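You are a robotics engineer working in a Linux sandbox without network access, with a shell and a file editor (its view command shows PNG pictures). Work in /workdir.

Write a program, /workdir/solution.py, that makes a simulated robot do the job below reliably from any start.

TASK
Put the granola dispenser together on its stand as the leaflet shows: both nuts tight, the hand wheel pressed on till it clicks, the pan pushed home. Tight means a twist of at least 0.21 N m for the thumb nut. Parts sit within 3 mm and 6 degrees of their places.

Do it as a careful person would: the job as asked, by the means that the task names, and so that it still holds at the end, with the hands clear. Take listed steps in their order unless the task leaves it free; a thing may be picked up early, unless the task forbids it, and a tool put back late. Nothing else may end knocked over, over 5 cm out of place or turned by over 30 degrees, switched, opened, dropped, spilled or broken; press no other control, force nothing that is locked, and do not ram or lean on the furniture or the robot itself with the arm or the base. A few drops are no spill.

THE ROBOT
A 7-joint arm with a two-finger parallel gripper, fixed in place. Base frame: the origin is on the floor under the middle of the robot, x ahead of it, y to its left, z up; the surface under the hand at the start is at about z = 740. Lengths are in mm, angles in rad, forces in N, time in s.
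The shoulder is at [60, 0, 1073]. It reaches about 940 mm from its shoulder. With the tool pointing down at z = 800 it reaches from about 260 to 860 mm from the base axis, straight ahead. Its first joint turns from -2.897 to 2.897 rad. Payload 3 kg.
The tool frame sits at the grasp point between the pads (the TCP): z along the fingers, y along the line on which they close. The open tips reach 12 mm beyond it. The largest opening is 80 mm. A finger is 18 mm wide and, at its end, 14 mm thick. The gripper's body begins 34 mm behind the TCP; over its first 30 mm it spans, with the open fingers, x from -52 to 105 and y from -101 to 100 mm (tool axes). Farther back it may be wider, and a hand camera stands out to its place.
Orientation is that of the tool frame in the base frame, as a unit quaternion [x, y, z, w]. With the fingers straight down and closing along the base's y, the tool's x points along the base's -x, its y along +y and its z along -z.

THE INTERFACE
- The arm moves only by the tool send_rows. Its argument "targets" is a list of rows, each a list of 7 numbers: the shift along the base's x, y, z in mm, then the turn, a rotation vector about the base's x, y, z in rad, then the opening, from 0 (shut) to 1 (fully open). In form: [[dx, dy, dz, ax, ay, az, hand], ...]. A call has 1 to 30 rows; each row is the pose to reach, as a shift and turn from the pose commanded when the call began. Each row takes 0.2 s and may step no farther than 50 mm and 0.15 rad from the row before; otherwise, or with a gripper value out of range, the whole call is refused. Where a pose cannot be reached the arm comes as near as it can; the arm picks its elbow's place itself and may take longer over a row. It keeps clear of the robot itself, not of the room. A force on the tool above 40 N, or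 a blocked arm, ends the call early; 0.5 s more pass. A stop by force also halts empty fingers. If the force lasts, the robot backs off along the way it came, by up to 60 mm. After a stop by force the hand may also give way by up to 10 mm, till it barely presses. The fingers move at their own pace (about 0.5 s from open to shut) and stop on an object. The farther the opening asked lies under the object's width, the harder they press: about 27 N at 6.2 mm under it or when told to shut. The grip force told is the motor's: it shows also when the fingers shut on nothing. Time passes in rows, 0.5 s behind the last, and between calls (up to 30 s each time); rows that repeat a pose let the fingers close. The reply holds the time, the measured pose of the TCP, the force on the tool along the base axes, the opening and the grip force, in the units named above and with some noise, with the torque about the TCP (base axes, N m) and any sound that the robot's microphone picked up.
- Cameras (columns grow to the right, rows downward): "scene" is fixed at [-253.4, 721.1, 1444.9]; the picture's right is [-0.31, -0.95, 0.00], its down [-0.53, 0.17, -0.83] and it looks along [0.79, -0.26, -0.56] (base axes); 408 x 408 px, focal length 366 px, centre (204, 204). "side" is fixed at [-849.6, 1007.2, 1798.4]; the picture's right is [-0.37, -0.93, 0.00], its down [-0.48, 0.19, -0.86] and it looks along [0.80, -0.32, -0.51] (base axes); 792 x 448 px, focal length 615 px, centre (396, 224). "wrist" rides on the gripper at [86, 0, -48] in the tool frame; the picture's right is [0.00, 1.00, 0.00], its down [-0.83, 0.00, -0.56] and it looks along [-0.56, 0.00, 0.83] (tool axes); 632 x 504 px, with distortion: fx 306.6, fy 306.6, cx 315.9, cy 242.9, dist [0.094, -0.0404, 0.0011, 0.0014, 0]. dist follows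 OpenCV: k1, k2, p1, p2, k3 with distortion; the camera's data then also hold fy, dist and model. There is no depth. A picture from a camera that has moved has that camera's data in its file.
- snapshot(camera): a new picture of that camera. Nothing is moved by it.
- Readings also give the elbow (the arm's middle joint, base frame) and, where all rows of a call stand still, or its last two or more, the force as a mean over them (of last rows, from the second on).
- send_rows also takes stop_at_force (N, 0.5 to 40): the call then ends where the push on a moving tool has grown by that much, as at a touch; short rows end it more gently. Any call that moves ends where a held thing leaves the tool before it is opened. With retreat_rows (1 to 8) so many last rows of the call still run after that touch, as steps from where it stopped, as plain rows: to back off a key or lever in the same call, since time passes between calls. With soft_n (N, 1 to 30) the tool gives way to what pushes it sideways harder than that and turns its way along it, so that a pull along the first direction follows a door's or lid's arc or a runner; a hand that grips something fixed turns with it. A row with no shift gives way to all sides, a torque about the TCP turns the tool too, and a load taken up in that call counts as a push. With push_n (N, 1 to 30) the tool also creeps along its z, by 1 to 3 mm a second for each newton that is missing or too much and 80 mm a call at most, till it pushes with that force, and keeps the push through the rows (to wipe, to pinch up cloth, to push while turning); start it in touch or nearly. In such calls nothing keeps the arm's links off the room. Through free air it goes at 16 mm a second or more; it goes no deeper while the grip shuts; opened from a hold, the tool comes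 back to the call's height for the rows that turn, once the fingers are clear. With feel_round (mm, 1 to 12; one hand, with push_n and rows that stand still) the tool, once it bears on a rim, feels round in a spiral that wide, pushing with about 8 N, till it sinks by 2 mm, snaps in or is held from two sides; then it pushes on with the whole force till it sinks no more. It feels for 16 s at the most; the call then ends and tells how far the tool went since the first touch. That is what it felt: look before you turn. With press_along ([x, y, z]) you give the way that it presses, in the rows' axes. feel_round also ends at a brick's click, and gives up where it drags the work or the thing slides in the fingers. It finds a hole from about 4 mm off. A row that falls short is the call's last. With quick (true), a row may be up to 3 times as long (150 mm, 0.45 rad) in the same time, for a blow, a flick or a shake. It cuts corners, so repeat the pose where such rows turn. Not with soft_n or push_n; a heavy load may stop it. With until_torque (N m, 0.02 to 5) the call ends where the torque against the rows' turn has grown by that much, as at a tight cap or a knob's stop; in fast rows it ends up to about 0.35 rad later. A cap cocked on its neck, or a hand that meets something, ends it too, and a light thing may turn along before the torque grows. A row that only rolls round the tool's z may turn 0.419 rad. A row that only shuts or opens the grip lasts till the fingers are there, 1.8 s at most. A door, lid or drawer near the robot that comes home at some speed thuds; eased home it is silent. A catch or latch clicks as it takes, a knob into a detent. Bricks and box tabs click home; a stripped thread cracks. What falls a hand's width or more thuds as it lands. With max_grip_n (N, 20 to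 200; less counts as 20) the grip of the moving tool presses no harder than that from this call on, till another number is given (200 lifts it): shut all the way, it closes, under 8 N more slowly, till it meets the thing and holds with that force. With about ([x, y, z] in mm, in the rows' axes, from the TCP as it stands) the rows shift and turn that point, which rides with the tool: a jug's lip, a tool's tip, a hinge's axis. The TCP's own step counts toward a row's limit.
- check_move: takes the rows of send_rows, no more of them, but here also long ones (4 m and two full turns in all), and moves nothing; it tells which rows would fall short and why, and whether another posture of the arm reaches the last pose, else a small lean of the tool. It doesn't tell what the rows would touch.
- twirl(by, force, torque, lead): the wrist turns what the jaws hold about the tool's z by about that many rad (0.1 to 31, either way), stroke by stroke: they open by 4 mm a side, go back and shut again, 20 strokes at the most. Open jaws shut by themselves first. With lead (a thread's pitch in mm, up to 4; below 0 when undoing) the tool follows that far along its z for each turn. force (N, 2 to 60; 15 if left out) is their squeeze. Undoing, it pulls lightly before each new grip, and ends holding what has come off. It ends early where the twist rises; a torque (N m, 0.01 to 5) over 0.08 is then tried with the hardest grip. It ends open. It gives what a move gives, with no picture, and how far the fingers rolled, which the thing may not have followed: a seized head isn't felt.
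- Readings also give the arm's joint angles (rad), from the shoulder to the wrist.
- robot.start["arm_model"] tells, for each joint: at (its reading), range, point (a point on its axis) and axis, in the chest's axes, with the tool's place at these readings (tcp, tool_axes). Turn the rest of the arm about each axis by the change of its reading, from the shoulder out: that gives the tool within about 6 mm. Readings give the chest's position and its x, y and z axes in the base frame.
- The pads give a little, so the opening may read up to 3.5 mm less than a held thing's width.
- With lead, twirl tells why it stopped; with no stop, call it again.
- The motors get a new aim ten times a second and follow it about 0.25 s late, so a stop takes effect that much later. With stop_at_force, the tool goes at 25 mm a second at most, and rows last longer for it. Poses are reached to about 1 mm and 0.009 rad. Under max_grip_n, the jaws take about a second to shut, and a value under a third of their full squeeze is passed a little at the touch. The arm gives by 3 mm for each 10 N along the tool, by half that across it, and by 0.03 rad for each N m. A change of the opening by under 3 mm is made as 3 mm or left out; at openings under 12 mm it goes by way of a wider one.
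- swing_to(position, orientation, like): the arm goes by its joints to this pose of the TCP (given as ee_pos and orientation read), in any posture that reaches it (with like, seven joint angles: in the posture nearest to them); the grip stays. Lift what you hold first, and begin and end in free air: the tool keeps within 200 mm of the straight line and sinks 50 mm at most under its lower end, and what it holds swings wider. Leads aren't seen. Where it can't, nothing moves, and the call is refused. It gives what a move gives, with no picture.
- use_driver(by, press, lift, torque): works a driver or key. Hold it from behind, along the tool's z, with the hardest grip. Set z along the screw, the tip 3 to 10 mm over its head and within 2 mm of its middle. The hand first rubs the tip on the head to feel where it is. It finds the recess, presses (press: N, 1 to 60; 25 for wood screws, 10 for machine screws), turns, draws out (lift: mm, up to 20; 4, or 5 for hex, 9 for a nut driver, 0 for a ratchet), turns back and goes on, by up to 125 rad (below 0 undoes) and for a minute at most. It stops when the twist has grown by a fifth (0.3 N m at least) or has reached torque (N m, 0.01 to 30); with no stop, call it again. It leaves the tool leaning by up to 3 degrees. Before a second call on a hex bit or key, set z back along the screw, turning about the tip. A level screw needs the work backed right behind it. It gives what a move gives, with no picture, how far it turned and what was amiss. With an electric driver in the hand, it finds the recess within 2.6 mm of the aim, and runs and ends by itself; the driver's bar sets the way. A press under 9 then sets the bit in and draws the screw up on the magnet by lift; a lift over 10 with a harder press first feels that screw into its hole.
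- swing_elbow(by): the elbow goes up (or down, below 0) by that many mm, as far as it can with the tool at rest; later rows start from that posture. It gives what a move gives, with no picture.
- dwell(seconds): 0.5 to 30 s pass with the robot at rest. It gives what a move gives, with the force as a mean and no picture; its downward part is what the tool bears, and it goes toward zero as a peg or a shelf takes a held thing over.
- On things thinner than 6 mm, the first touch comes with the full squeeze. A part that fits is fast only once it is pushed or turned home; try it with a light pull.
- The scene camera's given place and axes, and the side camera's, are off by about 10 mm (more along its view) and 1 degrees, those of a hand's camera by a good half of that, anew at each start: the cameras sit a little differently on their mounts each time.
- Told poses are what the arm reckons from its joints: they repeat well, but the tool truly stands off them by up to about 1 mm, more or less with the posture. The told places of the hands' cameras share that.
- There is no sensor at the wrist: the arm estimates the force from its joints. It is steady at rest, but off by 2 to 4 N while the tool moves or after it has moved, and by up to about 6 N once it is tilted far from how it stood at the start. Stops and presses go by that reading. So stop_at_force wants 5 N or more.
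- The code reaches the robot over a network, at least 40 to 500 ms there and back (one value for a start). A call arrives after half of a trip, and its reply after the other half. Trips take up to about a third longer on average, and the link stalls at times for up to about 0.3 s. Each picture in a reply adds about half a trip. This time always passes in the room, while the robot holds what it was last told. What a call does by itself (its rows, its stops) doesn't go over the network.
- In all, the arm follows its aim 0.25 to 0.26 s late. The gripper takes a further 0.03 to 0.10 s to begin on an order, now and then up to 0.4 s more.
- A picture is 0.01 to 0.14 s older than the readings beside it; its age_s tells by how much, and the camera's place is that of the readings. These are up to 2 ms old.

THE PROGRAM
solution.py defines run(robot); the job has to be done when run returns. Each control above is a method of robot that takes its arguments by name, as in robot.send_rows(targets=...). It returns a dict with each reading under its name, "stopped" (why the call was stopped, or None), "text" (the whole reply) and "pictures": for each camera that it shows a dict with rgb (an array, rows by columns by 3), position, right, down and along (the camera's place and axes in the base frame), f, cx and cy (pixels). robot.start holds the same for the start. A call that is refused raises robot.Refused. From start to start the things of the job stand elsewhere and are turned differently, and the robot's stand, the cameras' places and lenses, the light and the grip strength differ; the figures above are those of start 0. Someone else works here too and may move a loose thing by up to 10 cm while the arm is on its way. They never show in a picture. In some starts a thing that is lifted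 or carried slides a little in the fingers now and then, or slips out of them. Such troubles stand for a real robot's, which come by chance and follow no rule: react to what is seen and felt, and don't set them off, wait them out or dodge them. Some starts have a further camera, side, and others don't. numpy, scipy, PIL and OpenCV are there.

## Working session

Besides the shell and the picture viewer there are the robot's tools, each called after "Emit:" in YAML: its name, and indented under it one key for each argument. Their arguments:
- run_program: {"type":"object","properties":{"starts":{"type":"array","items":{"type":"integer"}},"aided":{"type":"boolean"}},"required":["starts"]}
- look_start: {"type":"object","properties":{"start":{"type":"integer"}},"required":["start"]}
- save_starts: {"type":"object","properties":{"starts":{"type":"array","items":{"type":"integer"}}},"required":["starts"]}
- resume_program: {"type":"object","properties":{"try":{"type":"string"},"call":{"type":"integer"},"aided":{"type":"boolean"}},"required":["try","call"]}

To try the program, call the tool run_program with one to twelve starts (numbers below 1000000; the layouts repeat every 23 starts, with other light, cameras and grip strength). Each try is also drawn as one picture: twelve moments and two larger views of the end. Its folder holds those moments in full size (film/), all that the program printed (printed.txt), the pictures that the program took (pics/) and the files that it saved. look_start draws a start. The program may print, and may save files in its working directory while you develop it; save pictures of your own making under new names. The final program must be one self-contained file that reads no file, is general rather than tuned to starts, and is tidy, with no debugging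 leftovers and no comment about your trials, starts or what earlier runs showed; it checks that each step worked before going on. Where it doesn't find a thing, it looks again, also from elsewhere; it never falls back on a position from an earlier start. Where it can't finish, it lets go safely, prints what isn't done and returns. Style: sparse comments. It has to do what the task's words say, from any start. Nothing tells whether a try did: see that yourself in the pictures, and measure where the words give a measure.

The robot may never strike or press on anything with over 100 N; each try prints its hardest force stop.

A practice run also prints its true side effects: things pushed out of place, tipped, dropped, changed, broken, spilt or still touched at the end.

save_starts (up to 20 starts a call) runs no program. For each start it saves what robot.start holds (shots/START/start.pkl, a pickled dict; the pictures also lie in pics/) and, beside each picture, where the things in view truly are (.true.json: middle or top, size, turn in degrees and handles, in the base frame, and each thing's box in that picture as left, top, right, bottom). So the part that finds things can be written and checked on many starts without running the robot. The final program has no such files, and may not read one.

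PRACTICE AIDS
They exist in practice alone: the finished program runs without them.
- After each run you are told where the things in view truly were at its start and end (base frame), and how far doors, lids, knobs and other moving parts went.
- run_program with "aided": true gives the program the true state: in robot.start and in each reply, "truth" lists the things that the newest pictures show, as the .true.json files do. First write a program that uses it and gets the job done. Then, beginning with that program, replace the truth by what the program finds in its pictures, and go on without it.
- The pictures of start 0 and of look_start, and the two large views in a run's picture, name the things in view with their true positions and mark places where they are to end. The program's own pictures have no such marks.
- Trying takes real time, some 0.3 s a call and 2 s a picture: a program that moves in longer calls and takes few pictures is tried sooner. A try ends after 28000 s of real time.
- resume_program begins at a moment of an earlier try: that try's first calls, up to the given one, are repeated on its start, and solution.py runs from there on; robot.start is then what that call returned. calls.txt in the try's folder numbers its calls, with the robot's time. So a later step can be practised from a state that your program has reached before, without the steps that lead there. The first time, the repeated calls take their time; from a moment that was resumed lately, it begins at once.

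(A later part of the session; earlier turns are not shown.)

```bash
cd /workdir; cat src/a_head.py src/b_solid.py src/c_parts.py src/d_view.py
```

```text
"""Assembles the granola dispenser in the order of its leaflet. Lengths are in mm."""
from contextlib import suppress
from copy import copy
from functools import cache, cached_property
from itertools import product, tee

import cv2
import numpy as np
from scipy import ndimage
from scipy.spatial import ConvexHull
from scipy.spatial.transform import Rotation

TABLE = 740.0
X, Y, Z = np.eye(3)


# ---------------------------------------------------------------- frames

def unit(v):
    v = np.asarray(v, float)
    return v / np.maximum(np.linalg.norm(v, axis=-1, keepdims=True), 1e-12)


def shift(x=0.0, y=0.0, z=0.0):
    T = np.eye(4)
    T[:3, 3] = x, y, z
    return T


def turn(vector):
    T = np.eye(4)
    T[:3, :3] = cv2.Rodrigues(np.asarray(vector, float))[0]
    return T


def nudge(six):
    return shift(*six[:3]) @ turn(six[3:6])


def level(x, y, z, yaw):
    return shift(x, y, z) @ turn(Z * yaw)


def inv(T):
    I = np.eye(4)
    I[:3, :3] = T[:3, :3].T
    I[:3, 3] = -T[:3, :3].T @ T[:3, 3]
    return I


def apply(T, points):
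    return np.asarray(points, float) @ T[:3, :3].T + T[:3, 3]


def rotvec(T):
    return Rotation.from_matrix(T[:3, :3]).as_rotvec()


def yaw_of(T):
    return np.arctan2(T[1, 0], T[0, 0])


def wrap(angle):
    return (angle + np.pi) % (2 * np.pi) - np.pi


def gap(A, B):
    """Distance and angle between two poses."""
    return np.linalg.norm(A[:3, 3] - B[:3, 3]), np.linalg.norm(rotvec(inv(A) @ B))


# ---------------------------------------------------------------- solids

def line_points(a, b, step):
    n = max(1, int(np.linalg.norm(b - a) / step + 0.37))
    points = a + (np.arange(n)[:, None] + 0.5) / n * (b - a)
    return points, np.tile(unit(b - a), (n, 1))


def circle_points(r, z, step):
    n = max(12, int(2 * np.pi * r / step))
    a = np.arange(n) * 2 * np.pi / n
    return np.c_[r * np.cos(a), r * np.sin(a), np.full(n, z)], np.c_[-np.sin(a), np.cos(a), np.zeros(n)]


class Box:
    drawn = False

    def __init__(self, xs, ys, zs, colour, frame=np.eye(4)):
        self.lo, self.hi = np.sort(np.array([xs, ys, zs], float)).T
        self.colour, self.frame, self.lines = colour, frame, {}

    def edges(self, eye, step):
        if step not in self.lines:
            self.lines[step] = []
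            for k in range(3):
                for u in (self.lo, self.hi):
                    for v in (self.lo, self.hi):
                        a = self.lo.copy()
                        a[k - 1], a[k - 2] = u[k - 1], v[k - 2]
                        b = a.copy()
                        b[k] = self.hi[k]
                        self.lines[step].append(line_points(a, b, step))
        return self.lines[step]

    def cast(self, eye, rays):
        rays = np.where(np.abs(rays) < 1e-9, 1e-9, rays)
        a, b = (self.lo - eye) / rays, (self.hi - eye) / rays
        near = np.minimum(a, b)
        t = near.max(1)
        t[(t > np.maximum(a, b).min(1)) | (t < 0)] = np.inf
        return t, np.eye(3)[near.argmax(1)]

    def distance(self, points):
        out = np.maximum(self.lo - points, points - self.hi)
        return np.linalg.norm(np.maximum(out, 0), axis=1) + np.minimum(out.max(1), 0)


class Lathe:
    """A profile of (radius, z) turned about z."""
    drawn = False

    def __init__(self, profile, colour, frame=np.eye(4)):
        self.profile, self.colour, self.frame = np.array(profile, float), colour, frame
        self.lo = np.array([-1, -1, 0]) * self.profile[:, 0].max() + Z * self.profile[:, 1].min()
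        self.hi = np.array([1, 1, 0]) * self.profile[:, 0].max() + Z * self.profile[:, 1].max()

    def segments(self):
        return zip(self.profile[:-1], self.profile[1:])

    def edges(self, eye, step):
        found = [circle_points(r, z, step) for r, z in self.profile if r > 0]
        for (r0, z0), (r1, z1) in self.segments():
            if abs(z1 - z0) > 2:
                c = (r0 + (r1 - r0) / (z1 - z0) * (eye[2] - z0)) / max(np.hypot(*eye[:2]), 1e-6)
                for side in (-1, 1) if abs(c) < 1 else ():
                    a = np.arctan2(eye[1], eye[0]) + side * np.arccos(c)
                    out = np.array([np.cos(a), np.sin(a), 0])
                    found.append(line_points(out * r0 + Z * z0, out * r1 + Z * z1, step))
        return found

    def cast(self, eye, rays):
        best, normal = np.full(len(rays), np.inf), np.zeros((len(rays), 3))
        with np.errstate(all='ignore'):
            for (r0, z0), (r1, z1) in self.segments():
                if abs(z1 - z0) < 0.1:
                    roots = [(z0 - eye[2]) / rays[:, 2]]
                else:
                    slope = (r1 - r0) / (z1 - z0)
                    r = r0 + slope * (eye[2] - z0)
                    a = rays[:, 0] ** 2 + rays[:, 1] ** 2 - (slope * rays[:, 2]) ** 2
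                    b = rays[:, :2] @ eye[:2] - r * slope * rays[:, 2]
                    root = np.sqrt(b * b - a * (eye[:2] @ eye[:2] - r * r))
                    roots = [(-b - root) / a, (-b + root) / a]
                for t in roots:
                    p = eye + t[:, None] * rays
                    r = np.hypot(p[:, 0], p[:, 1])
                    if len(roots) == 1:
                        hit = (r - r0) * (r - r1) <= 0
                    else:
                        hit = (p[:, 2] - z0) * (p[:, 2] - z1) <= 0
                    hit &= (t > 0) & (t < best)
                    best[hit] = t[hit]
                    normal[hit] = unit(np.c_[p[hit, :2] / r[hit, None] * (z1 - z0), np.full(hit.sum(), r0 - r1)])
        return best, normal

    def distance(self, points):
        p = np.c_[np.hypot(points[:, 0], points[:, 1]), points[:, 2]]
        best, inside = np.full(len(p), np.inf), np.zeros(len(p), bool)
        for a, b in self.segments():
            t = np.clip((p - a) @ (b - a) / ((b - a) @ (b - a)), 0, 1)
            best = np.minimum(best, np.linalg.norm(p - a - t[:, None] * (b - a), axis=1))
            if a[1] != b[1]:
                r = a[0] + (p[:, 1] - a[1]) * (b[0] - a[0]) / (b[1] - a[1])
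                inside ^= ((a[1] > p[:, 1]) != (b[1] > p[:, 1])) & (p[:, 0] < r)
        return np.where(inside, -best, best)


class Hole:
    """The rim of a bore: an edge that hides nothing."""
    drawn = True

    def __init__(self, x, y, z, r):
        self.r, self.frame = r, shift(x, y, z)

    def edges(self, eye, step):
        return [circle_points(self.r, 0, step)]


def rod(r, z0, z1, colour, frame=np.eye(4)):
    return Lathe([(0, z0), (r, z0), (r, z1), (0, z1)], colour, frame)


def walls(xs, ys, zs, thick, colour):
    return [Box((xs[0], xs[0] + thick), ys, zs, colour), Box((xs[1] - thick, xs[1]), ys, zs, colour),
            Box(xs, (ys[0], ys[0] + thick), zs, colour), Box(xs, (ys[1] - thick, ys[1]), zs, colour)]


def moved(solids, T):
    copies = [copy(solid) for solid in solids]
    for solid in copies:
        solid.frame = T @ solid.frame
    return copies


def cast(things, eye, rays):
    """Depth, normal and colour where the rays first meet one of the (solids, pose) pairs."""
    depth, normal = np.full(len(rays), np.inf), np.zeros((len(rays), 3))
    colour = np.full(len(rays), 'table', dtype='U8')
    for solids, T in things:
        for solid in solids:
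            if solid.drawn:
                continue
            F = T @ solid.frame
            to_middle = apply(F, (solid.lo + solid.hi) / 2) - eye
            near = np.flatnonzero(to_middle @ to_middle - (rays @ to_middle) ** 2
                                  < np.sum((solid.hi - solid.lo) ** 2) / 4 + 1)
            if len(near):
                t, n = solid.cast(apply(inv(F), eye), rays[near] @ F[:3, :3])
                hit = t < depth[near]
                depth[near[hit]], normal[near[hit]], colour[near[hit]] = t[hit], n[hit] @ F[:3, :3].T, solid.colour
    return depth, normal, colour


def edge_points(solids, eye, step):
    points, tangents, drawn = [], [], []
    for solid in solids:
        for p, t in solid.edges(apply(inv(solid.frame), eye), step):
            points.append(apply(solid.frame, p))
            tangents.append(t @ solid.frame[:3, :3].T)
            drawn.append(np.full(len(p), solid.drawn))
    return np.vstack(points), np.vstack(tangents), np.concatenate(drawn)


def visible_edges(solids, eye, step, others=()):
    """Points and tangents of the edges seen from the eye; all in the frame of the solids."""
    points, tangents, drawn = edge_points(solids, eye, step)
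    own, n = [(solids, np.eye(4))], len(points)
    reach = np.linalg.norm(points - eye, axis=1)
    across = unit(np.cross(tangents, points - eye))
    rays = unit(np.vstack([points, points + 0.3 * across, points - 0.3 * across]) - eye)
    depth, normal, _ = cast(own, eye, rays)
    depth, normal = np.minimum(depth, 1e5).reshape(3, n), normal.reshape(3, n, 3)
    sharp = (np.abs(depth[1] - depth[2]) > 3) | (np.abs(np.sum(normal[1] * normal[2], 1)) < 0.85)
    keep = (depth[0] > reach - 1) & (depth[1:].min(0) > reach - 7) & (sharp | drawn)
    keep &= np.abs(np.sum(tangents * rays[:n], 1)) < 0.97
    keep = np.flatnonzero(keep)
    for side in (-1.5, 1.5) if others else ():
        hidden = cast(others, eye, unit(points[keep] + side * across[keep] - eye))[0] < reach[keep] - 2
        keep = keep[~hidden]
    return points[keep], tangents[keep]


# ---------------------------------------------------------------- the parts
# Each frame lies under the part's middle; the stand's x points to its right, its y to its back.

BASE_TOP, SHELF_TOP, STUD_X, STUD_TOP = 7.5, 114.4, 64.0, 183.0
SLOT_X, SLOT_Y, SLOT_TOP, COLUMN_Y = -89.0, -62.0, 23.5, 54.0
PADDLE_AXIS, SHAFT_END = 21.0, 52.0


def both(a):
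    return -a, a


def stand_solids():
    solids = [Box((-123.6, 94.3), (-75.3, 77.3), (0, BASE_TOP), 'grey'),
              Box(both(79.9), (-32.5, 71.7), (104.7, SHELF_TOP), 'grey'), Hole(0, 0, SHELF_TOP, 19.8),
              Box(both(44.6), (COLUMN_Y, 71.5), (BASE_TOP, 104.7), 'orange')]
    solids += walls((SLOT_X - 29.7, SLOT_X + 29.7), (SLOT_Y - 6.3, SLOT_Y + 6.3), (BASE_TOP, SLOT_TOP), 3.85, 'black')
    for k in (-1, 1):
        solids += [rod(3.9, SHELF_TOP, STUD_TOP, 'steel', shift(k * STUD_X)),
                   Box((k * 46, k * 50.8), (-49.1, COLUMN_Y), (BASE_TOP, 13.9), 'black')]
    return solids


def housing_solids():
    solids = []
    for k in (-1, 1):
        wall = (k * 25.6, k * 29)
        solids += [Box((k * 26.1, k * 29.4), both(29), (0, 44), 'white'), Box(both(29.4), wall, (0, 30.2), 'white'),
                   Box((6.8, 29.4), wall, (0, 44), 'white'), Box((-6.8, -29.4), wall, (0, 44), 'white'),
                   Box((k * 53.8, k * 74.4), both(10.3), (0, 44), 'white'), Hole(k * STUD_X, 0, 44, 4.8),
                   Box((k * 29.4, k * 53.8), both(4), (0, 19), 'white')]
    return solids


def cover_solids():
    solids = [Box(both(29.3), both(29), (0, 23.1), 'white'), Hole(0, 0, 23.1, 18.7),
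              Lathe([(28.8, 23.1), (28.8, 40), (24.4, 40), (24.4, 23.1), (28.8, 23.1)], 'white')]
    for k in (-1, 1):
        solids += [Box((k * 29.3, k * 74.8), both(9.9), (0, 7.6), 'white'), Hole(k * STUD_X, 0, 7.6, 4.8)]
    return solids


def paddle_solids():
    axis = shift(z=PADDLE_AXIS) @ turn(X * np.pi / 2)
    return [rod(6, -31, SHAFT_END, 'steel', axis), rod(8.7, -23.7, 23.7, 'red', axis)] + [
        Box(both(23.2), both(1.3), both(23.7), 'red', axis @ turn(Z * k * np.pi / 3)) for k in range(3)]


def tube(profile, colour):
    return [Lathe(profile + profile[:1], colour)]


SOLIDS = {
    'stand': stand_solids(),
    'leaflet': [Box(both(210), (0, 3), (0, 297), 'white', turn(X * -0.5))],
    'spout': tube([(15.8, 0), (18.5, 0), (18.5, 26.8), (24, 26.8), (24, 40), (21.3, 40), (15.8, 26.8)], 'steel'),
    'housing': housing_solids(),
    'paddle': paddle_solids(),
    'cover': cover_solids(),
    'nut': tube([(4.2, 0), (8, 0), (8, 4.5), (14.2, 4.5), (14.2, 14), (13.3, 15), (4.2, 15)], 'steel'),
    'wheel': [Lathe([(0, 0), (10.9, 0), (10.9, 9.5), (18.3, 9.5), (18.3, 21), (16.4, 23.5), (3, 25.2), (0, 25.5)],
                    'black')],
    'collar': tube([(20.5, 0), (23.1, 0), (23.1, 13.9), (28.5, 13.9), (28.5, 23), (21.8, 23), (20.5, 21.4)], 'green'),
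    'hopper': [Lathe([(19.4, 0), (19.4, 21.3), (52, 47.8), (52, 111.8), (51.9, 111.8), (51.9, 47.9),
                      (19.3, 21.4), (19.3, 0), (19.4, 0)], 'clear'), Hole(0, 0, 111.8, 52)],
    'drainer': [Box(both(42), both(42), (0, 22.2), 'wood')],
    'lid': [Lathe([(0, 0), (46.3, 0), (46.3, 7.6), (54, 7.6), (54, 10.8), (10.9, 15.4), (0, 15.4)], 'black'),
            rod(10.9, 15.4, 32, 'orange')],
    'tag': [Box(both(25), both(2), (0, 40), 'yellow')],
    'block': [Box(both(35), both(18), (0, 13.2), 'wood')],
    'pan': walls(both(45), both(50), (0, 13), 2.5, 'steel') + [
        Box(both(45), both(50), (0, 2), 'steel'), Box(both(13), (-69.6, -50), (2.2, 14.5), 'black')],
}

ROUND = ('spout', 'nut', 'wheel', 'collar', 'hopper', 'lid')
REPEATS = {'housing': 2, 'cover': 2, 'tag': 2, 'block': 2, 'drainer': 4}

# How far from upright a part that has fallen may come to rest, in degrees about its x.
TIPS = {'spout': (78, 180), 'nut': (36, 90, 180), 'wheel': (52, 90, 180), 'collar': (69, 90, 180),
        'hopper': (12, 24, 36, 46, 56, 68, 79, 90, 180), 'tag': (20, 45, 70, 90), 'housing': (90, 180),
        'cover': (90, 180), 'paddle': (-65,), 'lid': (154, 180), 'pan': (90, 180)}

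# The tag and the hopper wait in wooden blocks, this far above the table.
HOLDERS = {'tag': 'block', 'hopper': 'drainer'}
PERCH = {'tag': 4.0, 'hopper': 3.0}
SOUGHT = {holder: SOLIDS[holder] + moved(SOLIDS[part], shift(z=PERCH[part])) for part, holder in HOLDERS.items()}


def kind(name):
    return name.split()[-1]


@cache
def corners(name):
    return edge_points(SOLIDS[kind(name)], Z * 1e4, 1.5)[0]


def middle(name):
    return (corners(name).min(0) + corners(name).max(0)) / 2 * Z


def lowest(name, pose):
    return apply(pose, corners(name))[:, 2].min()


def lying(name, tip, axis=X):
    """A part tipped by this angle, resting on z = 0 with its middle over the origin."""
    T = turn(axis * tip) @ shift(*-middle(name))
    return shift(z=-lowest(name, T)) @ T


def finger_solids(opening):
    """The fingers in the tool's frame, a little oversize."""
    solids = []
    for k in (-1, 1):
        at = shift(y=k * opening / 2)
        solids += [Box(both(9.5), (0, k * 15), (-6, 12), 'hand', at),
                   Box(both(11), (k * 4, k * 16), (-44, 0), 'hand', at @ shift(z=-3) @ turn(X * k * 0.36)),
                   Box(both(11), (0, k * 27), (-45, -28), 'hand', at)]
    return solids


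# ---------------------------------------------------------------- pictures

def camera_pose(picture):
    T = shift(*picture['position'])
    u, _, v = np.linalg.svd(np.array([picture['right'], picture['down'], picture['along']], float).T)
    T[:3, :3] = u @ v
    return T


class View:
    """A picture of the hand camera, with the poses of the camera and the tool."""

    def __init__(self, picture, tool_pose, camera, opening):
        self.rgb, self.tool, self.camera, self.opening = picture['rgb'], tool_pose, camera, opening
        self.image, self.maps = self.rgb.astype(np.float32), {}
        self.focal = np.array([picture['f'], picture.get('fy', picture['f'])])
        self.centre = np.array([picture['cx'], picture['cy']])
        self.dist = np.array(picture.get('dist', np.zeros(5)), float)

    def place_camera(self, camera):
        self.camera = camera
        self.__dict__.pop('fingers', None)

    def project(self, points):
        """Pixels of points given in the camera's frame."""
        z = np.maximum(points[..., 2], 1.0)
        x, y = np.clip(points[..., 0] / z, -1.4, 1.4), np.clip(points[..., 1] / z, -1.2, 1.2)
        k1, k2, p1, p2, k3 = self.dist
        r2 = x * x + y * y
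        radial = 1 + r2 * (k1 + r2 * (k2 + r2 * k3))
        uv = np.stack([x * radial + 2 * p1 * x * y + p2 * (r2 + 2 * x * x),
                       y * radial + p1 * (r2 + 2 * y * y) + 2 * p2 * x * y], -1)
        return uv * self.focal + self.centre - 0.5

    def inside(self, uv, margin=6):
        return np.all((uv > margin) & (uv < np.array(self.rgb.shape[1::-1]) - 1 - margin), -1)

    def normals(self, points, tangents):
        uv = self.project(points)
        along = unit(self.project(points + 0.2 * tangents) - uv)
        return uv, np.stack([-along[..., 1], along[..., 0]], -1)

    @cached_property
    def fingers(self):
        """The pixels that the fingers cover."""
        mask = np.zeros(self.rgb.shape[:2], np.uint8)
        for box in finger_solids(self.opening):
            corners = np.array(list(product(*zip(box.lo, box.hi))))
            uv = self.project(apply(inv(self.camera) @ self.tool @ box.frame, corners))
            cv2.fillConvexPoly(mask, cv2.convexHull(np.round(uv).astype(np.int32)), 1)
        return cv2.dilate(mask, np.ones((5, 5))) > 0

    @cached_property
    def glare(self):
        """The wide patches that are too bright to have a colour. They count as bare table."""
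        bright = (cv2.blur(self.image, (3, 3)).max(2) > 244).astype(np.uint8)
        return cv2.morphologyEx(bright, cv2.MORPH_OPEN, cv2.getStructuringElement(cv2.MORPH_ELLIPSE, (45, 45))) > 0

    @cached_property
    def edge_maps(self):
        """How near each pixel lies to an edge, for eight directions of the edge's normal."""
        log = cv2.GaussianBlur(np.log(self.image + 50), (0, 0), 0.9)
        gx, gy = (cv2.Sobel(log, cv2.CV_32F, k, 1 - k) for k in (1, 0))
        maps = []
        for a in np.arange(8) * np.pi / 8:
            across = np.linalg.norm(gx * np.cos(a) + gy * np.sin(a), axis=2)
            along = np.linalg.norm(gy * np.cos(a) - gx * np.sin(a), axis=2)
            edge = np.clip((across - 1.5 * along - 0.06) / 0.3, 0, 1).astype(np.float32)
            maps.append(cv2.GaussianBlur(cv2.dilate(edge, np.ones((3, 3))), (0, 0), 1.3))
        return np.array(maps)

    def find_edges(self, uv, normal, reach):
        """Offset along each normal to the likeliest edge, and that edge's strength."""
        s = np.arange(-reach - 3, reach + 3.1, 0.5)
        along = np.c_[normal[:, 1], -normal[:, 0]]
        profile = 0
        for k in (-1.5, 0, 1.5):
            at = ((uv + k * along)[:, None] + s[:, None] * normal[:, None]).astype(np.float32)
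            profile = profile + cv2.remap(self.image, at[..., 0], at[..., 1], cv2.INTER_CUBIC,
                                          borderMode=cv2.BORDER_REPLICATE) / 3
        slope = ndimage.gaussian_filter1d(profile, 1.3, axis=1, order=1, mode='nearest') * 2
        g = np.linalg.norm(slope, axis=2) / (profile.mean((1, 2))[:, None] + 60) * 160
        peak = (g[:, 1:-1] >= g[:, :-2]) & (g[:, 1:-1] > g[:, 2:]) & (np.abs(s[1:-1]) <= reach)
        merit = peak * np.minimum(g[:, 1:-1], 12 + 0.2 * g[:, 1:-1]) * np.exp(-(s[1:-1] / reach) ** 2 * 1.5)
        i, rows = merit.argmax(1) + 1, np.arange(len(uv))
        a, b, c = g[rows, i - 1], g[rows, i], g[rows, i + 1]
        offset = s[i] + 0.25 * np.clip((a - c) / np.minimum(a - 2 * b + c, -1e-6), -1, 1)
        return offset, np.where(merit.max(1) > 0, b, 0)
```

```bash
cd /workdir; cat src/e_fit.py src/e_seek.py
```

```text
# ---------------------------------------------------------------- fitting shapes to pictures

ON_TABLE = np.array([8, 8, 0.3, 0.002, 0.002, 0.15])
LOOSE = np.array([8, 8, 8, 0.15, 0.15, 0.15])
IN_HAND = np.array([1.5, 1.5, 1.5, 0.02, 0.02, 0.02])
SEATED = np.array([1, 1, 1, 0.02, 0.02, 0.02])
FIXED = np.array([0.4, 0.4, 0.25, 0.0005, 0.0005, 0.002])


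def outline(solids, pose, view, camera, others, step):
    """The visible edges of a thing: their points, pixels and normals in the picture."""
    to_camera = inv(camera) @ pose
    points, tangents = visible_edges(solids, inv(to_camera)[:3, 3], step, [(s, inv(pose) @ T) for s, T in others])
    uv, normal = view.normals(apply(to_camera, points), tangents @ to_camera[:3, :3].T)
    seen = view.inside(uv) & (apply(to_camera, points)[:, 2] > 20)
    seen[seen] = ~view.fingers[tuple(np.round(uv[seen]).astype(int).T[::-1])]
    return points[seen], uv[seen], normal[seen]


def fit(solids, guess, views, spread, others=(), reaches=(6, 4, 2.5, 2), step=3.0, play=None):
    """The pose that lays a thing's edges on those in the pictures, and the share of them that is found there.

    spread is the doubt about the guess, in the thing's frame. With play, the doubt about the camera's
    mount, the views' cameras are corrected as well.
    """
    weight = 1 / np.r_[spread, np.full(6, 1e-6) if play is None else play] ** 2
    state, cameras = np.zeros(12), [view.camera for view in views]
    for reach in reaches:
        pose, rows = guess @ nudge(state[:6]), []
        for view, camera in zip(views, cameras):
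            camera = camera @ nudge(state[6:])
            points, uv, normal = outline(solids, pose, view, camera, others, step)
            if len(points) < 4:
                continue
            to_camera = inv(camera) @ pose
            seen = apply(to_camera, points)
            slope = np.stack([np.sum((view.project(seen + 0.01 * e) - uv) * normal, 1) for e in (X, Y, Z)], 1) * 100
            own = slope @ to_camera[:3, :3]
            rows.append(np.c_[own, np.cross(points, own), -slope, -np.cross(seen, slope),
                              np.transpose(view.find_edges(uv, normal, reach))])
        if not rows:
            return guess, 0.0
        rows = np.vstack(rows)
        coarse = np.maximum(1, 0.28 * np.linalg.norm(rows[:, :3], axis=1))
        J, offset, strength = rows[:, :12] / coarse[:, None], rows[:, 12] / coarse, rows[:, 13]
        change = np.zeros(12)
        for _ in range(8):
            w = np.clip((strength - 1.5) / 6, 0, 1) / (1 + ((offset - J @ change) / (reach / 4)) ** 2)
            change = np.linalg.solve(J.T @ (J * w[:, None]) + np.diag(weight), J.T @ (w * offset) - weight * state)
        state += change
    if play is not None:
        for view in views:
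            view.place_camera(view.camera @ nudge(state[6:]))
    found = (np.abs(offset - J @ change) < 0.9) & (strength > 2.5)
    return guess @ nudge(state[:6]), found.sum() / (len(found) + 6)


# ---------------------------------------------------------------- finding things

# Log red/green, log blue/green and log brightness against the table's: means, then spreads.
COLOURS = {
    'table': (0, 0, 0, 0.035, 0.045, 0.45), 'red': (1.15, 0.1, -1.25, 0.42, 0.18, 0.9),
    'yellow': (0.28, -0.76, -0.15, 0.11, 0.25, 0.65), 'wood': (0.26, -0.05, -0.3, 0.075, 0.11, 0.55),
    'green': (-0.45, -0.26, -0.8, 0.12, 0.13, 0.9), 'white': (0.08, 0.16, 0.05, 0.055, 0.075, 0.6),
    'black': (0.07, 0.2, -1.55, 0.09, 0.1, 0.42), 'orange': (0.55, -0.38, -0.6, 0.13, 0.18, 0.8),
    'steel': (0.04, 0.2, -0.4, 0.07, 0.1, 1.1), 'grey': (0.03, 0.22, -0.72, 0.055, 0.065, 0.42),
    'clear': (-0.01, 0.1, -0.27, 0.08, 0.1, 0.45),
}

# The patch by which a thing is spotted: colour, height and radius.
MARKS = {
    'stand': ('grey', 40, 70), 'spout': ('steel', 35, 22), 'housing': ('white', 28, 42), 'paddle': ('red', 25, 20),
    'cover': ('white', 22, 38), 'nut': ('steel', 13, 12), 'wheel': ('black', 20, 16), 'collar': ('green', 20, 26),
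    'drainer': ('wood', 18, 36), 'lid': ('black', 11, 45), 'block': ('yellow', 26, 20), 'pan': ('steel', 5, 40),
    'hopper': ('clear', 52, 52), 'tag': ('yellow', 10, 22),
}


def tints(rgb):
    log = np.log(rgb + 4) - 0.35 * np.log(275 - rgb)
    return np.stack([log[..., 0] - log[..., 1], log[..., 2] - log[..., 1], log[..., 1]], -1)


def likeness(tint, colour):
    mean, spread = np.split(np.array(COLOURS[colour]), 2)
    return np.exp(-0.5 * np.sum(((tint - mean) / spread) ** 2, -1))


def pixels(view, points):
    uv = view.project(apply(inv(view.camera), points))
    u, v = np.clip(np.round(uv).astype(int), 0, np.array(view.rgb.shape[1::-1]) - 1).T
    return u.T, v.T, view.inside(uv, 2)


def unhidden(view, points, others):
    eye = view.camera[:3, 3]
    u, v, seen = pixels(view, points)
    seen &= ~view.fingers[v, u]
    seen[seen] = cast(others, eye, unit(points[seen] - eye))[0] > np.linalg.norm(points[seen] - eye, axis=1)
    return seen


def colour_marks(solids, pose, view, others, table, offsets=np.zeros((1, 3))):
    """For points on a thing, shifted by each offset: how far the picture has their colour and not the table's."""
    box = np.vstack([apply(s.frame, [s.lo, s.hi]) for s in solids if not s.drawn])
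    aims = apply(pose, np.random.default_rng(0).uniform(box.min(0), box.max(0), (200, 3)))
    eye = view.camera[:3, 3]
    rays = unit(aims - eye)
    depth, _, colour = cast([(solids, pose)], eye, rays)
    points, colour = eye + rays[depth < np.inf] * depth[depth < np.inf, None], colour[depth < np.inf]
    seen, marks = unhidden(view, points, others), [np.zeros((len(offsets), 3))]
    for name in set(colour[seen]):
        u, v, _ = pixels(view, points[seen & (colour == name)] + offsets[:, None])
        marks.append(table.colour_map(view, name)[v, u])
    return np.hstack(marks)


def judge(solids, guess, views, others, table, spread=ON_TABLE, **options):
    """Fits a thing, and marks the fit from 0 to 1 by edges and colours. The spread is in the room's axes."""
    place = shift(*guess[:3, 3])
    pose, share = fit(moved(solids, inv(place) @ guess), place, views, spread, others, **options)
    pose = pose @ inv(place) @ guess
    colours = np.hstack([colour_marks(solids, pose, view, others, table) for view in views]).mean()
    return pose, share * min(1, colours / 0.55)


class Tabletop:
    """The table's tint in the hand camera, and its outline."""

    def __init__(self, views):
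        self.tint = np.median(np.vstack([tints(view.image[:250][~view.glare[:250]]) for view in views]), 0)
        grid = np.mgrid[-600:1400:8, -1200:1200:8, 0:1][..., 0].transpose(1, 2, 0) + Z * TABLE
        bare = np.zeros(grid.shape[:2], bool)
        for view in views:
            u, v, seen = pixels(view, grid)
            like = likeness(tints(cv2.blur(view.image, (5, 5))[v, u]) - self.tint, 'table')
            bare |= seen & ((like > 0.08) | view.glare[v, u])
        labels, _ = ndimage.label(ndimage.binary_opening(bare, iterations=3))
        largest = labels == np.bincount(labels[labels > 0]).argmax()
        self.sides = ConvexHull(grid[largest][:, :2]).equations

    def margin(self, points):
        return -np.max(points[..., :2] @ self.sides[:, :2].T + self.sides[:, 2], -1)

    def colour_map(self, view, colour):
        if colour not in view.maps:
            tint = tints(view.image) - self.tint
            like = likeness(tint, colour)
            view.maps[colour] = like / (like + 0.05 + (colour != 'clear') * likeness(tint, 'table'))
        return view.maps[colour]


def spots(kind, views, others, table, centre, radius, count):
    """The places on the table with most of a thing's colour, each with the view that shows it best."""
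    colour, height, size = MARKS[kind]
    step = max(4, size / 5)
    span = np.arange(-radius, radius + step, step)
    grid = np.stack(np.meshgrid(span + centre[0], span + centre[1], [TABLE + height]), -1)[:, :, 0]
    points, votes, weights = grid.reshape(-1, 3), [], []
    for view in views:
        u, v, seen = pixels(view, points)
        eye = view.camera[:3, 3]
        ground = eye + (points - eye) * (eye[2] - TABLE) / (eye[2] - TABLE - height)
        seen[seen] = table.margin(ground[seen]) > 12
        seen[seen] = unhidden(view, ground[seen], others)
        tint = tints(view.image[v, u]) - table.tint
        like = likeness(tint, colour)
        vote = like / (like + 0.15 + likeness(tint, 'table')) * (seen & ~view.glare[v, u])
        inner, outer, share = (ndimage.gaussian_filter(a.reshape(grid.shape[:2]), k * size / step, mode='constant')
                               for a, k in ((vote, 0.55), (vote, 1.6), (seen * 1.0, 0.7)))
        votes.append(inner - 0.8 * outer)
        weights.append(share ** 3 / np.linalg.norm(grid - view.camera[:3, 3], axis=2))
    score, found = np.max(votes, 0), []
    while len(found) < count and score.max() > 0.03:
        p = np.unravel_index(score.argmax(), score.shape)
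        found.append((np.r_[grid[p][:2], TABLE], views[np.argmax([w[p] for w in weights])]))
        score[np.linalg.norm(grid - grid[p], axis=2) < size + 10] = 0
    return found


def ledges(name, views, others, stand):
    """Places all over the stand's base and shelf, each with a view that shows it."""
    _, height, size = MARKS[name]
    found = []
    for box in SOLIDS['stand'][:2]:
        xs, ys = (np.linspace(a + 12, b - 12, int((b - a) / (1.2 * size + 12)) + 1) for a, b in zip(box.lo, box.hi[:2]))
        points = apply(stand, list(product(xs, ys, box.hi[2:])))
        seen = np.array([unhidden(view, points + height * Z, others) for view in views])
        found += [(point, views[shown.argmax()]) for point, shown in zip(points, seen.T) if shown.any()]
    return found


def lattice(span, pitch, u=X, v=Y):
    line = np.linspace(-span, span, 2 * int(span / pitch) + 1)
    return (line[:, None, None] * u + line[:, None] * v).reshape(-1, 3)


def ranked(solids, views, others, table, poses, offsets, step):
    """The poses, each at its best offset, by how well their edges and colours meet the pictures'."""
    found = []
    for pose in poses:
        score = 0
        for view in views:
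            points, _, normal = outline(solids, pose, view, view.camera, others, step)
            u, v, seen = pixels(view, apply(pose, points) + offsets[:, None])
            way = np.round(np.arctan2(normal[:, 1], normal[:, 0]) / np.pi * 8).astype(int) % 8
            score += (view.edge_maps[way, v, u] * seen).sum(1) / (seen.sum(1) + 8)
            score += colour_marks(solids, pose, view, others, table, offsets).mean(1)
        found.append((score.max(), shift(*offsets[score.argmax()]) @ pose))
    return [pose for _, pose in sorted(found, key=lambda f: -f[0])]


def rough_poses(solids, view, others, table, spot, span, rests):
    poses = [shift(*spot) @ rest for rest in rests]
    return ranked(solids, [view], others, table, poses, lattice(span, max(2.5, span / 9)), max(4, span / 5))


def rests_of(name, fallen=False):
    """The ways in which a thing may rest on the table."""
    ways, rests = [(0, X)], []
    if fallen:
        ways += [(tip, X) for tip in TIPS[name]] + [(90, Y)] * (name in ('tag', 'pan'))
    for tip, axis in ways:
        step = min(0.2, 5.5 / MARKS[name][2]) + 0.1 * (tip != 0)
        yaws = [0] if name in ROUND else np.arange(0, 2 * np.pi / REPEATS.get(name, 1), step)
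        yaws = np.arange(0, 2 * np.pi, step) if tip % 180 else yaws
        rests += [turn(Z * yaw) @ lying(name, np.radians(tip), axis) for yaw in yaws]
    return rests


def seek_in_hand(solids, view, others, table, in_hand):
    """How a part lies in the fingers, where it may have slid or pivoted, and the share of its edges found."""
    def refined(guess):
        return fit(solids, guess, [view], IN_HAND, others, (10, 6, 4, 3, 2), 1.5)

    fits = [refined(view.tool @ in_hand)]
    if fits[0][1] < 0.7:
        poses = [view.tool @ turn(Y * a) @ in_hand for a in np.arange(-0.5, 0.51, 0.025)]
        offsets = lattice(12, 0.9, view.tool[:3, 0], view.tool[:3, 2])
        fits += map(refined, ranked(solids, [view], others, table, poses, offsets, 3)[:5])
    pose, share = max(fits, key=lambda f: f[1] + 0.05 * (f is fits[0]) - 0.5 * gap(f[0], view.tool @ in_hand)[1])
    return inv(view.tool) @ pose, share


def seek_edge_on(view, table, in_hand):
    """How far the tag has slid in the fingers. Held by its faces, it shows only where its yellow strip ends."""
    tag = view.tool @ in_hand
    eye = apply(inv(tag), view.camera[:3, 3])
    ahead = unit((middle('tag') - eye) * [1, 0, 1])
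    aside = np.cross(Y, ahead)
    slopes = np.arange(-0.6, 0.6, 0.001)
    fan = (ahead + slopes[:, None] * aside) * np.linalg.norm(middle('tag') - eye)
    u, v, _ = pixels(view, apply(tag, eye * [1, 0, 1] + fan))
    tint = tints(cv2.blur(view.image, (3, 3))[v, u]) - table.tint
    runs, count = ndimage.label(ndimage.binary_closing(tint[:, 0] - tint[:, 1] > 0.5, iterations=25))
    if not count:
        return in_hand
    ends = slopes[runs == np.bincount(runs[runs > 0]).argmax()][[0, -1]]
    slides = lattice(14, 0.2, X, Z)
    rays = slides[:, None] + np.array(list(product(both(25), [0], (0, 40)))) - eye
    seen = (rays @ aside) / (rays @ ahead)
    misfit = np.hypot(seen.min(1) - ends[0], seen.max(1) - ends[1]) + 0.001 * np.linalg.norm(slides, axis=1)
    return in_hand @ shift(*slides[misfit.argmin()]) if misfit.min() < 0.025 else in_hand


def exposed(solids, pose, views, others):
    """The length of a thing's visible edges in the pictures."""
    return sum(len(np.unique(outline(solids, pose, view, view.camera, others, 1)[1] // 2, axis=0)) for view in views)


def shaft_out(pose, views, others, table):
    """The paddle's pose, turned so that the long end of its shaft lies where the pictures show one."""
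    shaft, *vanes = SOLIDS['paddle']
    end, body = [rod(6, 34, SHAFT_END, 'steel', shaft.frame)], [rod(6, -36, 36, 'steel', shaft.frame), *vanes]
    return ranked(end, views, [*others, (body, pose)], table, [pose, pose @ turn(Z * np.pi)], np.zeros((1, 3)), 1)[0]


def top_up(pose, views):
    """The tag's pose, turned so that its printed half is its top."""
    band = np.mgrid[-20:21:1.5, 0:1, 26:33][:, :, 0].T
    over = shift(*middle('tag')) @ turn(Y * np.pi) @ shift(*-middle('tag'))

    def contrast(T, view):
        facing = unit(apply(inv(T), view.camera[:3, 3]))[1]
        u, v, _ = pixels(view, apply(T, band + 2 * np.sign(facing) * Y))
        return np.abs(np.diff(view.image[v, u, 1])).mean() * abs(facing)

    return max(pose, pose @ over, key=lambda T: sum(contrast(T, view) for view in views))


def seek(name, views, others, table, places, rests):
    """The best pose of a thing near one of the places, and a mark from 0 to 1 for it."""
    solids, size = SOUGHT.get(name, SOLIDS[name]), MARKS[name][2]
    best, best_mark = None, 0.0
    for spot, view in places:
        for guess in rough_poses(solids, view, others, table, spot, 0.7 * size + 6, rests)[:3]:
            pose, mark = judge(solids, guess, views, others, table, step=max(3, size / 14))
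            if mark > best_mark and clearance(placed(pose, body_balls(solids)), others, 0, 0) > -4:
                best, best_mark = pose, mark
        if best_mark > 0.7:
            break
    return best, best_mark


def seek_closely(name, views, others, table, poses):
    """As seek, in close views of a part that is near one of the poses, but may lean or lie on something."""
    solids, size = SOLIDS[name], MARKS[name][2]
    pitch = max(2, size / 12)
    offsets = np.vstack([lattice(5 * pitch, pitch) + Z * z for z in np.arange(0, 24, pitch)])
    guesses, fits = ranked(solids, views, others, table, poses, offsets, max(3, size / 6)), []
    upright = [guess for guess in guesses[6:] if guess[2, 2] > 0.999]
    for guess in guesses[:6] + upright[:2]:
        for spread, lift, bonus in ((LOOSE, 0, 0), (ON_TABLE, TABLE - lowest(name, guess), 0.04)):
            if lift > -5:
                pose, mark = judge(solids, shift(z=lift) @ guess, views, others, table, spread,
                                   reaches=(12, 8, 5, 3, 2, 2), step=max(1.5, size / 16))
                fits.append((pose, mark + bonus))
    # The true pose accounts for the most edges. The pan's inner ones, which tell its top, are faint.
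    power = 0.9 if name == 'pan' else 0.5
    best = max(fits, key=lambda f: f[1] * exposed(solids, f[0], views, others) ** power)[0]
    return best, max(mark for pose, mark in fits if np.linalg.norm(apply(pose - best, middle(name))) < 4)


def seek_leaflet(views, stand, table):
    """The leaflet's board is an obstacle behind the work. It is brighter just inside its border than outside."""
    board = SOLIDS['leaflet'][0]
    half, along, up = board.hi[0], np.linspace(-1, 1, 17), np.linspace(15, 120, 4)
    inner, outer = (apply(board.frame, [(half * a, 0, -k) for a in along]
                          + [(side * (half + k), 0, h) for side in (-1, 1) for h in up]) for k in (-7, 7))
    offsets = np.mgrid[-500:500:10, 60:400:7, 0:1].reshape(3, -1).T
    offsets = offsets[table.margin(apply(stand, offsets)) > 20]
    lights = [np.log(cv2.blur(view.image.min(2), (3, 3)) + 20) for view in views]
    found = []
    for yaw in np.arange(-0.4, 0.41, 0.04):
        contrast, seen = 0, 1e-6
        for view, light in zip(views, lights):
            (u, v, a), (s, t, b) = (pixels(view, apply(stand, apply(turn(Z * yaw), p) + offsets[:, None]))
                                    for p in (inner, outer))
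            clear = a & b & ~view.fingers[v, u] & ~view.fingers[t, s]
            contrast, seen = contrast + np.clip(light[v, u] - light[t, s], -0.3, 0.3) * clear, seen + clear
        score = np.mean(contrast / seen, 1)
        found.append((score.max(), stand @ level(*offsets[score.argmax()], yaw)))
    fits = [fit(SOLIDS['leaflet'], guess, views, ON_TABLE, [(SOLIDS['stand'], stand)], (8, 5, 3), 8)
            for _, guess in sorted(found, key=lambda f: -f[0])[:5]]
    return max(fits, key=lambda f: f[1])[0]
```

```bash
cd /workdir; cat src/f_arm.py src/g_move.py
```

```text
# ---------------------------------------------------------------- the arm's geometry

def tool(point, heading, tilt=0.0):
    """A tool pose: the hand camera looks along the heading and the fingers lean that way by tilt."""
    return shift(*point) @ turn(Z * heading) @ turn(Y * (np.pi - tilt))


def back(T, distance):
    return T @ shift(z=-distance)


def raised(T, height):
    return shift(z=height) @ T


def skin(xs, ys, zs, r, step=11):
    """Balls of radius r that line a box."""
    axes = [np.linspace(a + r, b - r, max(2, int((b - a - 2 * r) / step + 1.8))) for a, b in (xs, ys, zs)]
    grid = np.stack(np.meshgrid(*axes, indexing='ij'), -1)
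    shell = np.ones(grid.shape[:3], bool)
    shell[1:-1, 1:-1, 1:-1] = False
    return np.c_[grid[shell], np.full(shell.sum(), r)]


def hand_balls():
    camera = skin(both(13), both(13), (-28, 0), 4)
    camera[:, :3] = apply(shift(86, 0, -48) @ turn(Y * -0.596), camera[:, :3])
    balls = [skin(both(21), both(102), (-64, -34), 6), skin(both(27), both(100), (-100, -64), 12, 18),
             skin((-52, -20), both(19), (-88, -36), 5), camera]
    balls.append([(x, 0, -92 + (x - 25) * 0.42, 9) for x in range(30, 90, 10)])
    balls.append([(30 * np.cos(a), 30 * np.sin(a), -112, 15) for a in np.arange(12) * np.pi / 6])
    balls.append([(0, 0, z, 46) for z in range(-140, -240, -22)] + [(0, -62, -120, 28), (0, 60, -100, 15)])
    return np.vstack(balls)


def finger_balls(opening):
    balls = [(x, opening / 2 + y, z, 3) for x in (-6, 0, 6) for y in (3, 11) for z in (9, 3, -3)]
    balls += [(x, opening / 2 + y, z, 5) for x in (-5.5, 5.5) for y, z in ((13, -11), (16, -19), (20, -27))]
    balls = np.array(balls, float)
    return np.vstack([balls, balls * [1, -1, 1, 1]])


def body_balls(solids):
    points = edge_points(solids, Z * 1e4, 10)[0]
    return np.c_[points, np.ones(len(points))]


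def placed(T, balls):
    return np.c_[apply(T, balls[:, :3]), balls[:, 3]]


HAND = hand_balls()


class Kinematics:
    def __init__(self, start):
        model = start['arm_model']
        chest = shift(*start['chest position'])
        chest[:3, :3] = np.array(start['chest axes']).T
        self.zero = np.array(model['at'])
        self.low, self.high = np.array(model['range']).T + [[0.04], [-0.04]]
        self.points, self.axes = apply(chest, model['point']), unit(model['axis']) @ chest[:3, :3].T
        self.home = shift(*model['tcp'])
        self.home[:3, :3] = Rotation.from_matrix(np.array(model['tool_axes']).T).as_matrix()
        self.home = chest @ self.home
        self.shoulder = self.points[0]

    def forward(self, q):
        """The tool's pose, and each joint's point and axis."""
        T, points, axes = np.eye(4), np.empty((7, 3)), np.empty((7, 3))
        for i in range(7):
            points[i], axes[i] = T[:3, :3] @ self.points[i] + T[:3, 3], T[:3, :3] @ self.axes[i]
            step = turn(self.axes[i] * (q[i] - self.zero[i]))
            step[:3, 3] = self.points[i] - step[:3, :3] @ self.points[i]
            T = T @ step
        return T @ self.home, points, axes

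    def azimuth(self, point):
        return np.arctan2(point[1] - self.shoulder[1], point[0] - self.shoulder[0])

    def around(self, azimuth, radius, z):
        return np.array([self.shoulder[0] + radius * np.cos(azimuth), self.shoulder[1] + radius * np.sin(azimuth), z])

    def stretch(self, T):
        """The least distance from shoulder to wrist for this tool pose."""
        flange = T[:3, 3] - 207 * T[:3, 2] - self.shoulder
        along = flange @ T[:3, 2]
        return np.hypot(along, np.linalg.norm(flange - along * T[:3, 2]) - 88)

    def within_reach(self, T, limit=700):
        inward = -unit(np.r_[T[:2, 3] - self.shoulder[:2], 0])
        for _ in range(12):
            T = shift(*inward * max(0, self.stretch(T) - limit)) @ T
        return T

    def solve(self, T, seed=None):
        """Joint angles for a pose, elbow up unless a seed is given; None if there are none."""
        if self.stretch(T) > 718:
            return None
        if seed is None:
            azimuth = self.azimuth(T[:3, 3] - 207 * T[:3, 2])
            roll = wrap(azimuth - np.arctan2(-T[0, 1], T[1, 1]) + 0.785) - 0.785
            seed = np.array([azimuth, 0.4, 0, 1.8, 0, 0.9, roll])
        q = np.array(seed, float)
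        for _ in range(80):
            now, points, axes = self.forward(q)
            error = np.r_[(T[:3, 3] - now[:3, 3]) / 300, cv2.Rodrigues(T[:3, :3] @ now[:3, :3].T)[0][:, 0]]
            if np.abs(error).max() < 5e-4:
                return q
            J = np.vstack([np.cross(axes, now[:3, 3] - points).T / 300, axes.T]) * [1, 1, 0.25, 1, 1, 1, 1]
            step = J.T @ np.linalg.solve(J @ J.T + 2e-4 * np.eye(6), error) * [1, 1, 0.25, 1, 1, 1, 1]
            q = np.clip(q + step / max(1, np.abs(step).max() / 0.3), self.low, self.high)
        return None

    def balls(self, q, on_tool):
        T, points, axes = self.forward(q)
        wrist, elbow, flange = points[4], points[3], T[:3, 3] - 207 * T[:3, 2]
        links = [wrist, (wrist + flange) / 2] + [wrist + k * (elbow - wrist) for k in (0.6, 0.75, 0.9, 1)]
        links += [wrist + 72 * axes[5] + k * (elbow - wrist) for k in (0, 0.15, 0.3, 0.45)]
        return np.vstack([placed(T, on_tool), np.c_[links, np.full(len(links), 58)]])


def clearance(balls, things, limit=60.0, floor=TABLE):
    """The least distance from the balls to the floor and to the (solids, pose) pairs."""
    least = min(limit, (balls[:, 2] - balls[:, 3]).min() - floor)
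    low = balls[balls[:, 2] - balls[:, 3] < TABLE + 340 + limit]
    for solids, T in things:
        close = low[np.linalg.norm(low[:, :2] - T[:2, 3], axis=1) < 360]
        for solid in solids:
            if solid.drawn or not len(close):
                continue
            local = apply(inv(T @ solid.frame), close[:, :3])
            near = np.maximum(solid.lo - local, local - solid.hi).max(1) - close[:, 3] < least
            if near.any():
                least = min(least, (solid.distance(local[near]) - close[near, 3]).min())
    return least


# ---------------------------------------------------------------- moving

class Failed(Exception):
    """A step that didn't work."""


class Slipped(Failed):
    """The held part has left the fingers."""


class Lost(Failed):
    """A part is nowhere to be seen."""


def blend(A, B, k):
    T = turn(rotvec(B @ inv(A)) * k) @ A
    T[:3, 3] = A[:3, 3] + (B[:3, 3] - A[:3, 3]) * k
    return T


def paced(poses, step, swing):
    """Resamples a run of poses into rows that speed up and slow down gently."""
    lengths = [max(d / step, a / swing) for d, a in map(gap, poses[:-1], poses[1:])]
    marks = np.r_[0, np.cumsum(np.maximum(lengths, 1e-6))]
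    ramp = 3 if step > 8 else 1
    n = int(marks[-1] + ramp) if marks[-1] > 1 / ramp else 1
    speed = np.minimum(1, (np.minimum(np.arange(n), np.arange(n)[::-1]) + 1) / ramp)
    rows = []
    for s in np.cumsum(speed) / speed.sum() * marks[-1]:
        i = min(np.searchsorted(marks, s), len(poses) - 1)
        rows.append(blend(poses[i - 1], poses[i], (s - marks[i - 1]) / (marks[i] - marks[i - 1])))
    return rows


class Arm:
    """Keeps the measured pose, the commanded one (aim), and the hand camera's told and true mounts."""

    def __init__(self, robot):
        self.robot, self.kin, self.grip, self.clicked = robot, Kinematics(robot.start), 1.0, False
        self.note(robot.start)
        self.told_mount = self.mount = inv(self.pose) @ camera_pose(robot.start['pictures']['wrist'])

    def note(self, reply):
        self.reply = reply
        self.pose = shift(*reply['ee_pos'])
        self.pose[:3, :3] = Rotation.from_quat(reply['orientation']).as_matrix()
        self.aim = self.pose
        self.joints, self.opening = np.array(reply['joint angles']), reply['opening']
        self.force, self.twist = np.array(reply['contact_force']), reply['wrist_torque'][2]
        self.listen(reply)
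        if 'left the tool' in (reply.get('stopped') or ''):
            raise Slipped('it slipped out of the fingers')
        return reply

    def listen(self, reply):
        heard = reply['text'].partition('heard:')[2]
        self.clicked |= 'snap' in heard or 'click' in heard

    def send(self, poses, **options):
        """Runs through the poses; False if the arm was stopped or fell short."""
        for first in range(0, len(poses), 30):
            part = poses[first:first + 30]
            rows = [[*map(float, T[:3, 3] - self.aim[:3, 3]), *map(float, rotvec(T @ inv(self.aim))), self.grip]
                    for T in part]
            try:
                reply = self.note(self.robot.send_rows(targets=rows, **options))
            except self.robot.Refused as refusal:
                raise Failed(f'a move was refused ({refusal})')
            distance, angle = gap(self.pose, part[-1])
            if reply['stopped'] or ('out of reach' in reply['text'] and distance > 3):
                return False
            if np.linalg.norm(self.force) > 4 and 'push_n' not in options:
                self.aim = part[-1]
            elif distance < 1.6 and angle < 0.02:
                self.aim = blend(part[-1], self.pose, 0.25)
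        return True

    def line(self, T, step=20.0, **options):
        return self.send(paced([self.aim, T], step, min(0.1, step / 80)), **options)

    def set_opening(self, opening, **options):
        self.grip = float(np.clip(opening / 80, 0, 1))
        self.send([self.aim] * 3, **options)

    def roll(self, opening, start, angle, **options):
        """Sets the opening, goes to the start and turns about the tool's z."""
        self.grip = opening / 80
        steps = np.linspace(0, angle, int(abs(angle) / 0.37) + 2)
        lead = [self.aim] + paced([self.aim, start], 8, 0.1)
        return self.send(lead + [start @ turn(Z * a) for a in steps[1:]], **options)

    def take_posture(self, joints):
        try:
            self.note(self.robot.swing_to(position=self.aim[:3, 3].tolist(), like=joints.tolist(),
                                          orientation=Rotation.from_matrix(self.aim[:3, :3]).as_quat().tolist()))
        except self.robot.Refused:
            pass

    def snapshot(self):
        reply = self.robot.snapshot(camera='wrist')
        self.listen(reply)
        picture = reply['pictures']['wrist']
        self.pose = camera_pose(picture) @ inv(self.told_mount)
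        return View(picture, self.pose, self.pose @ self.mount, self.opening)
```

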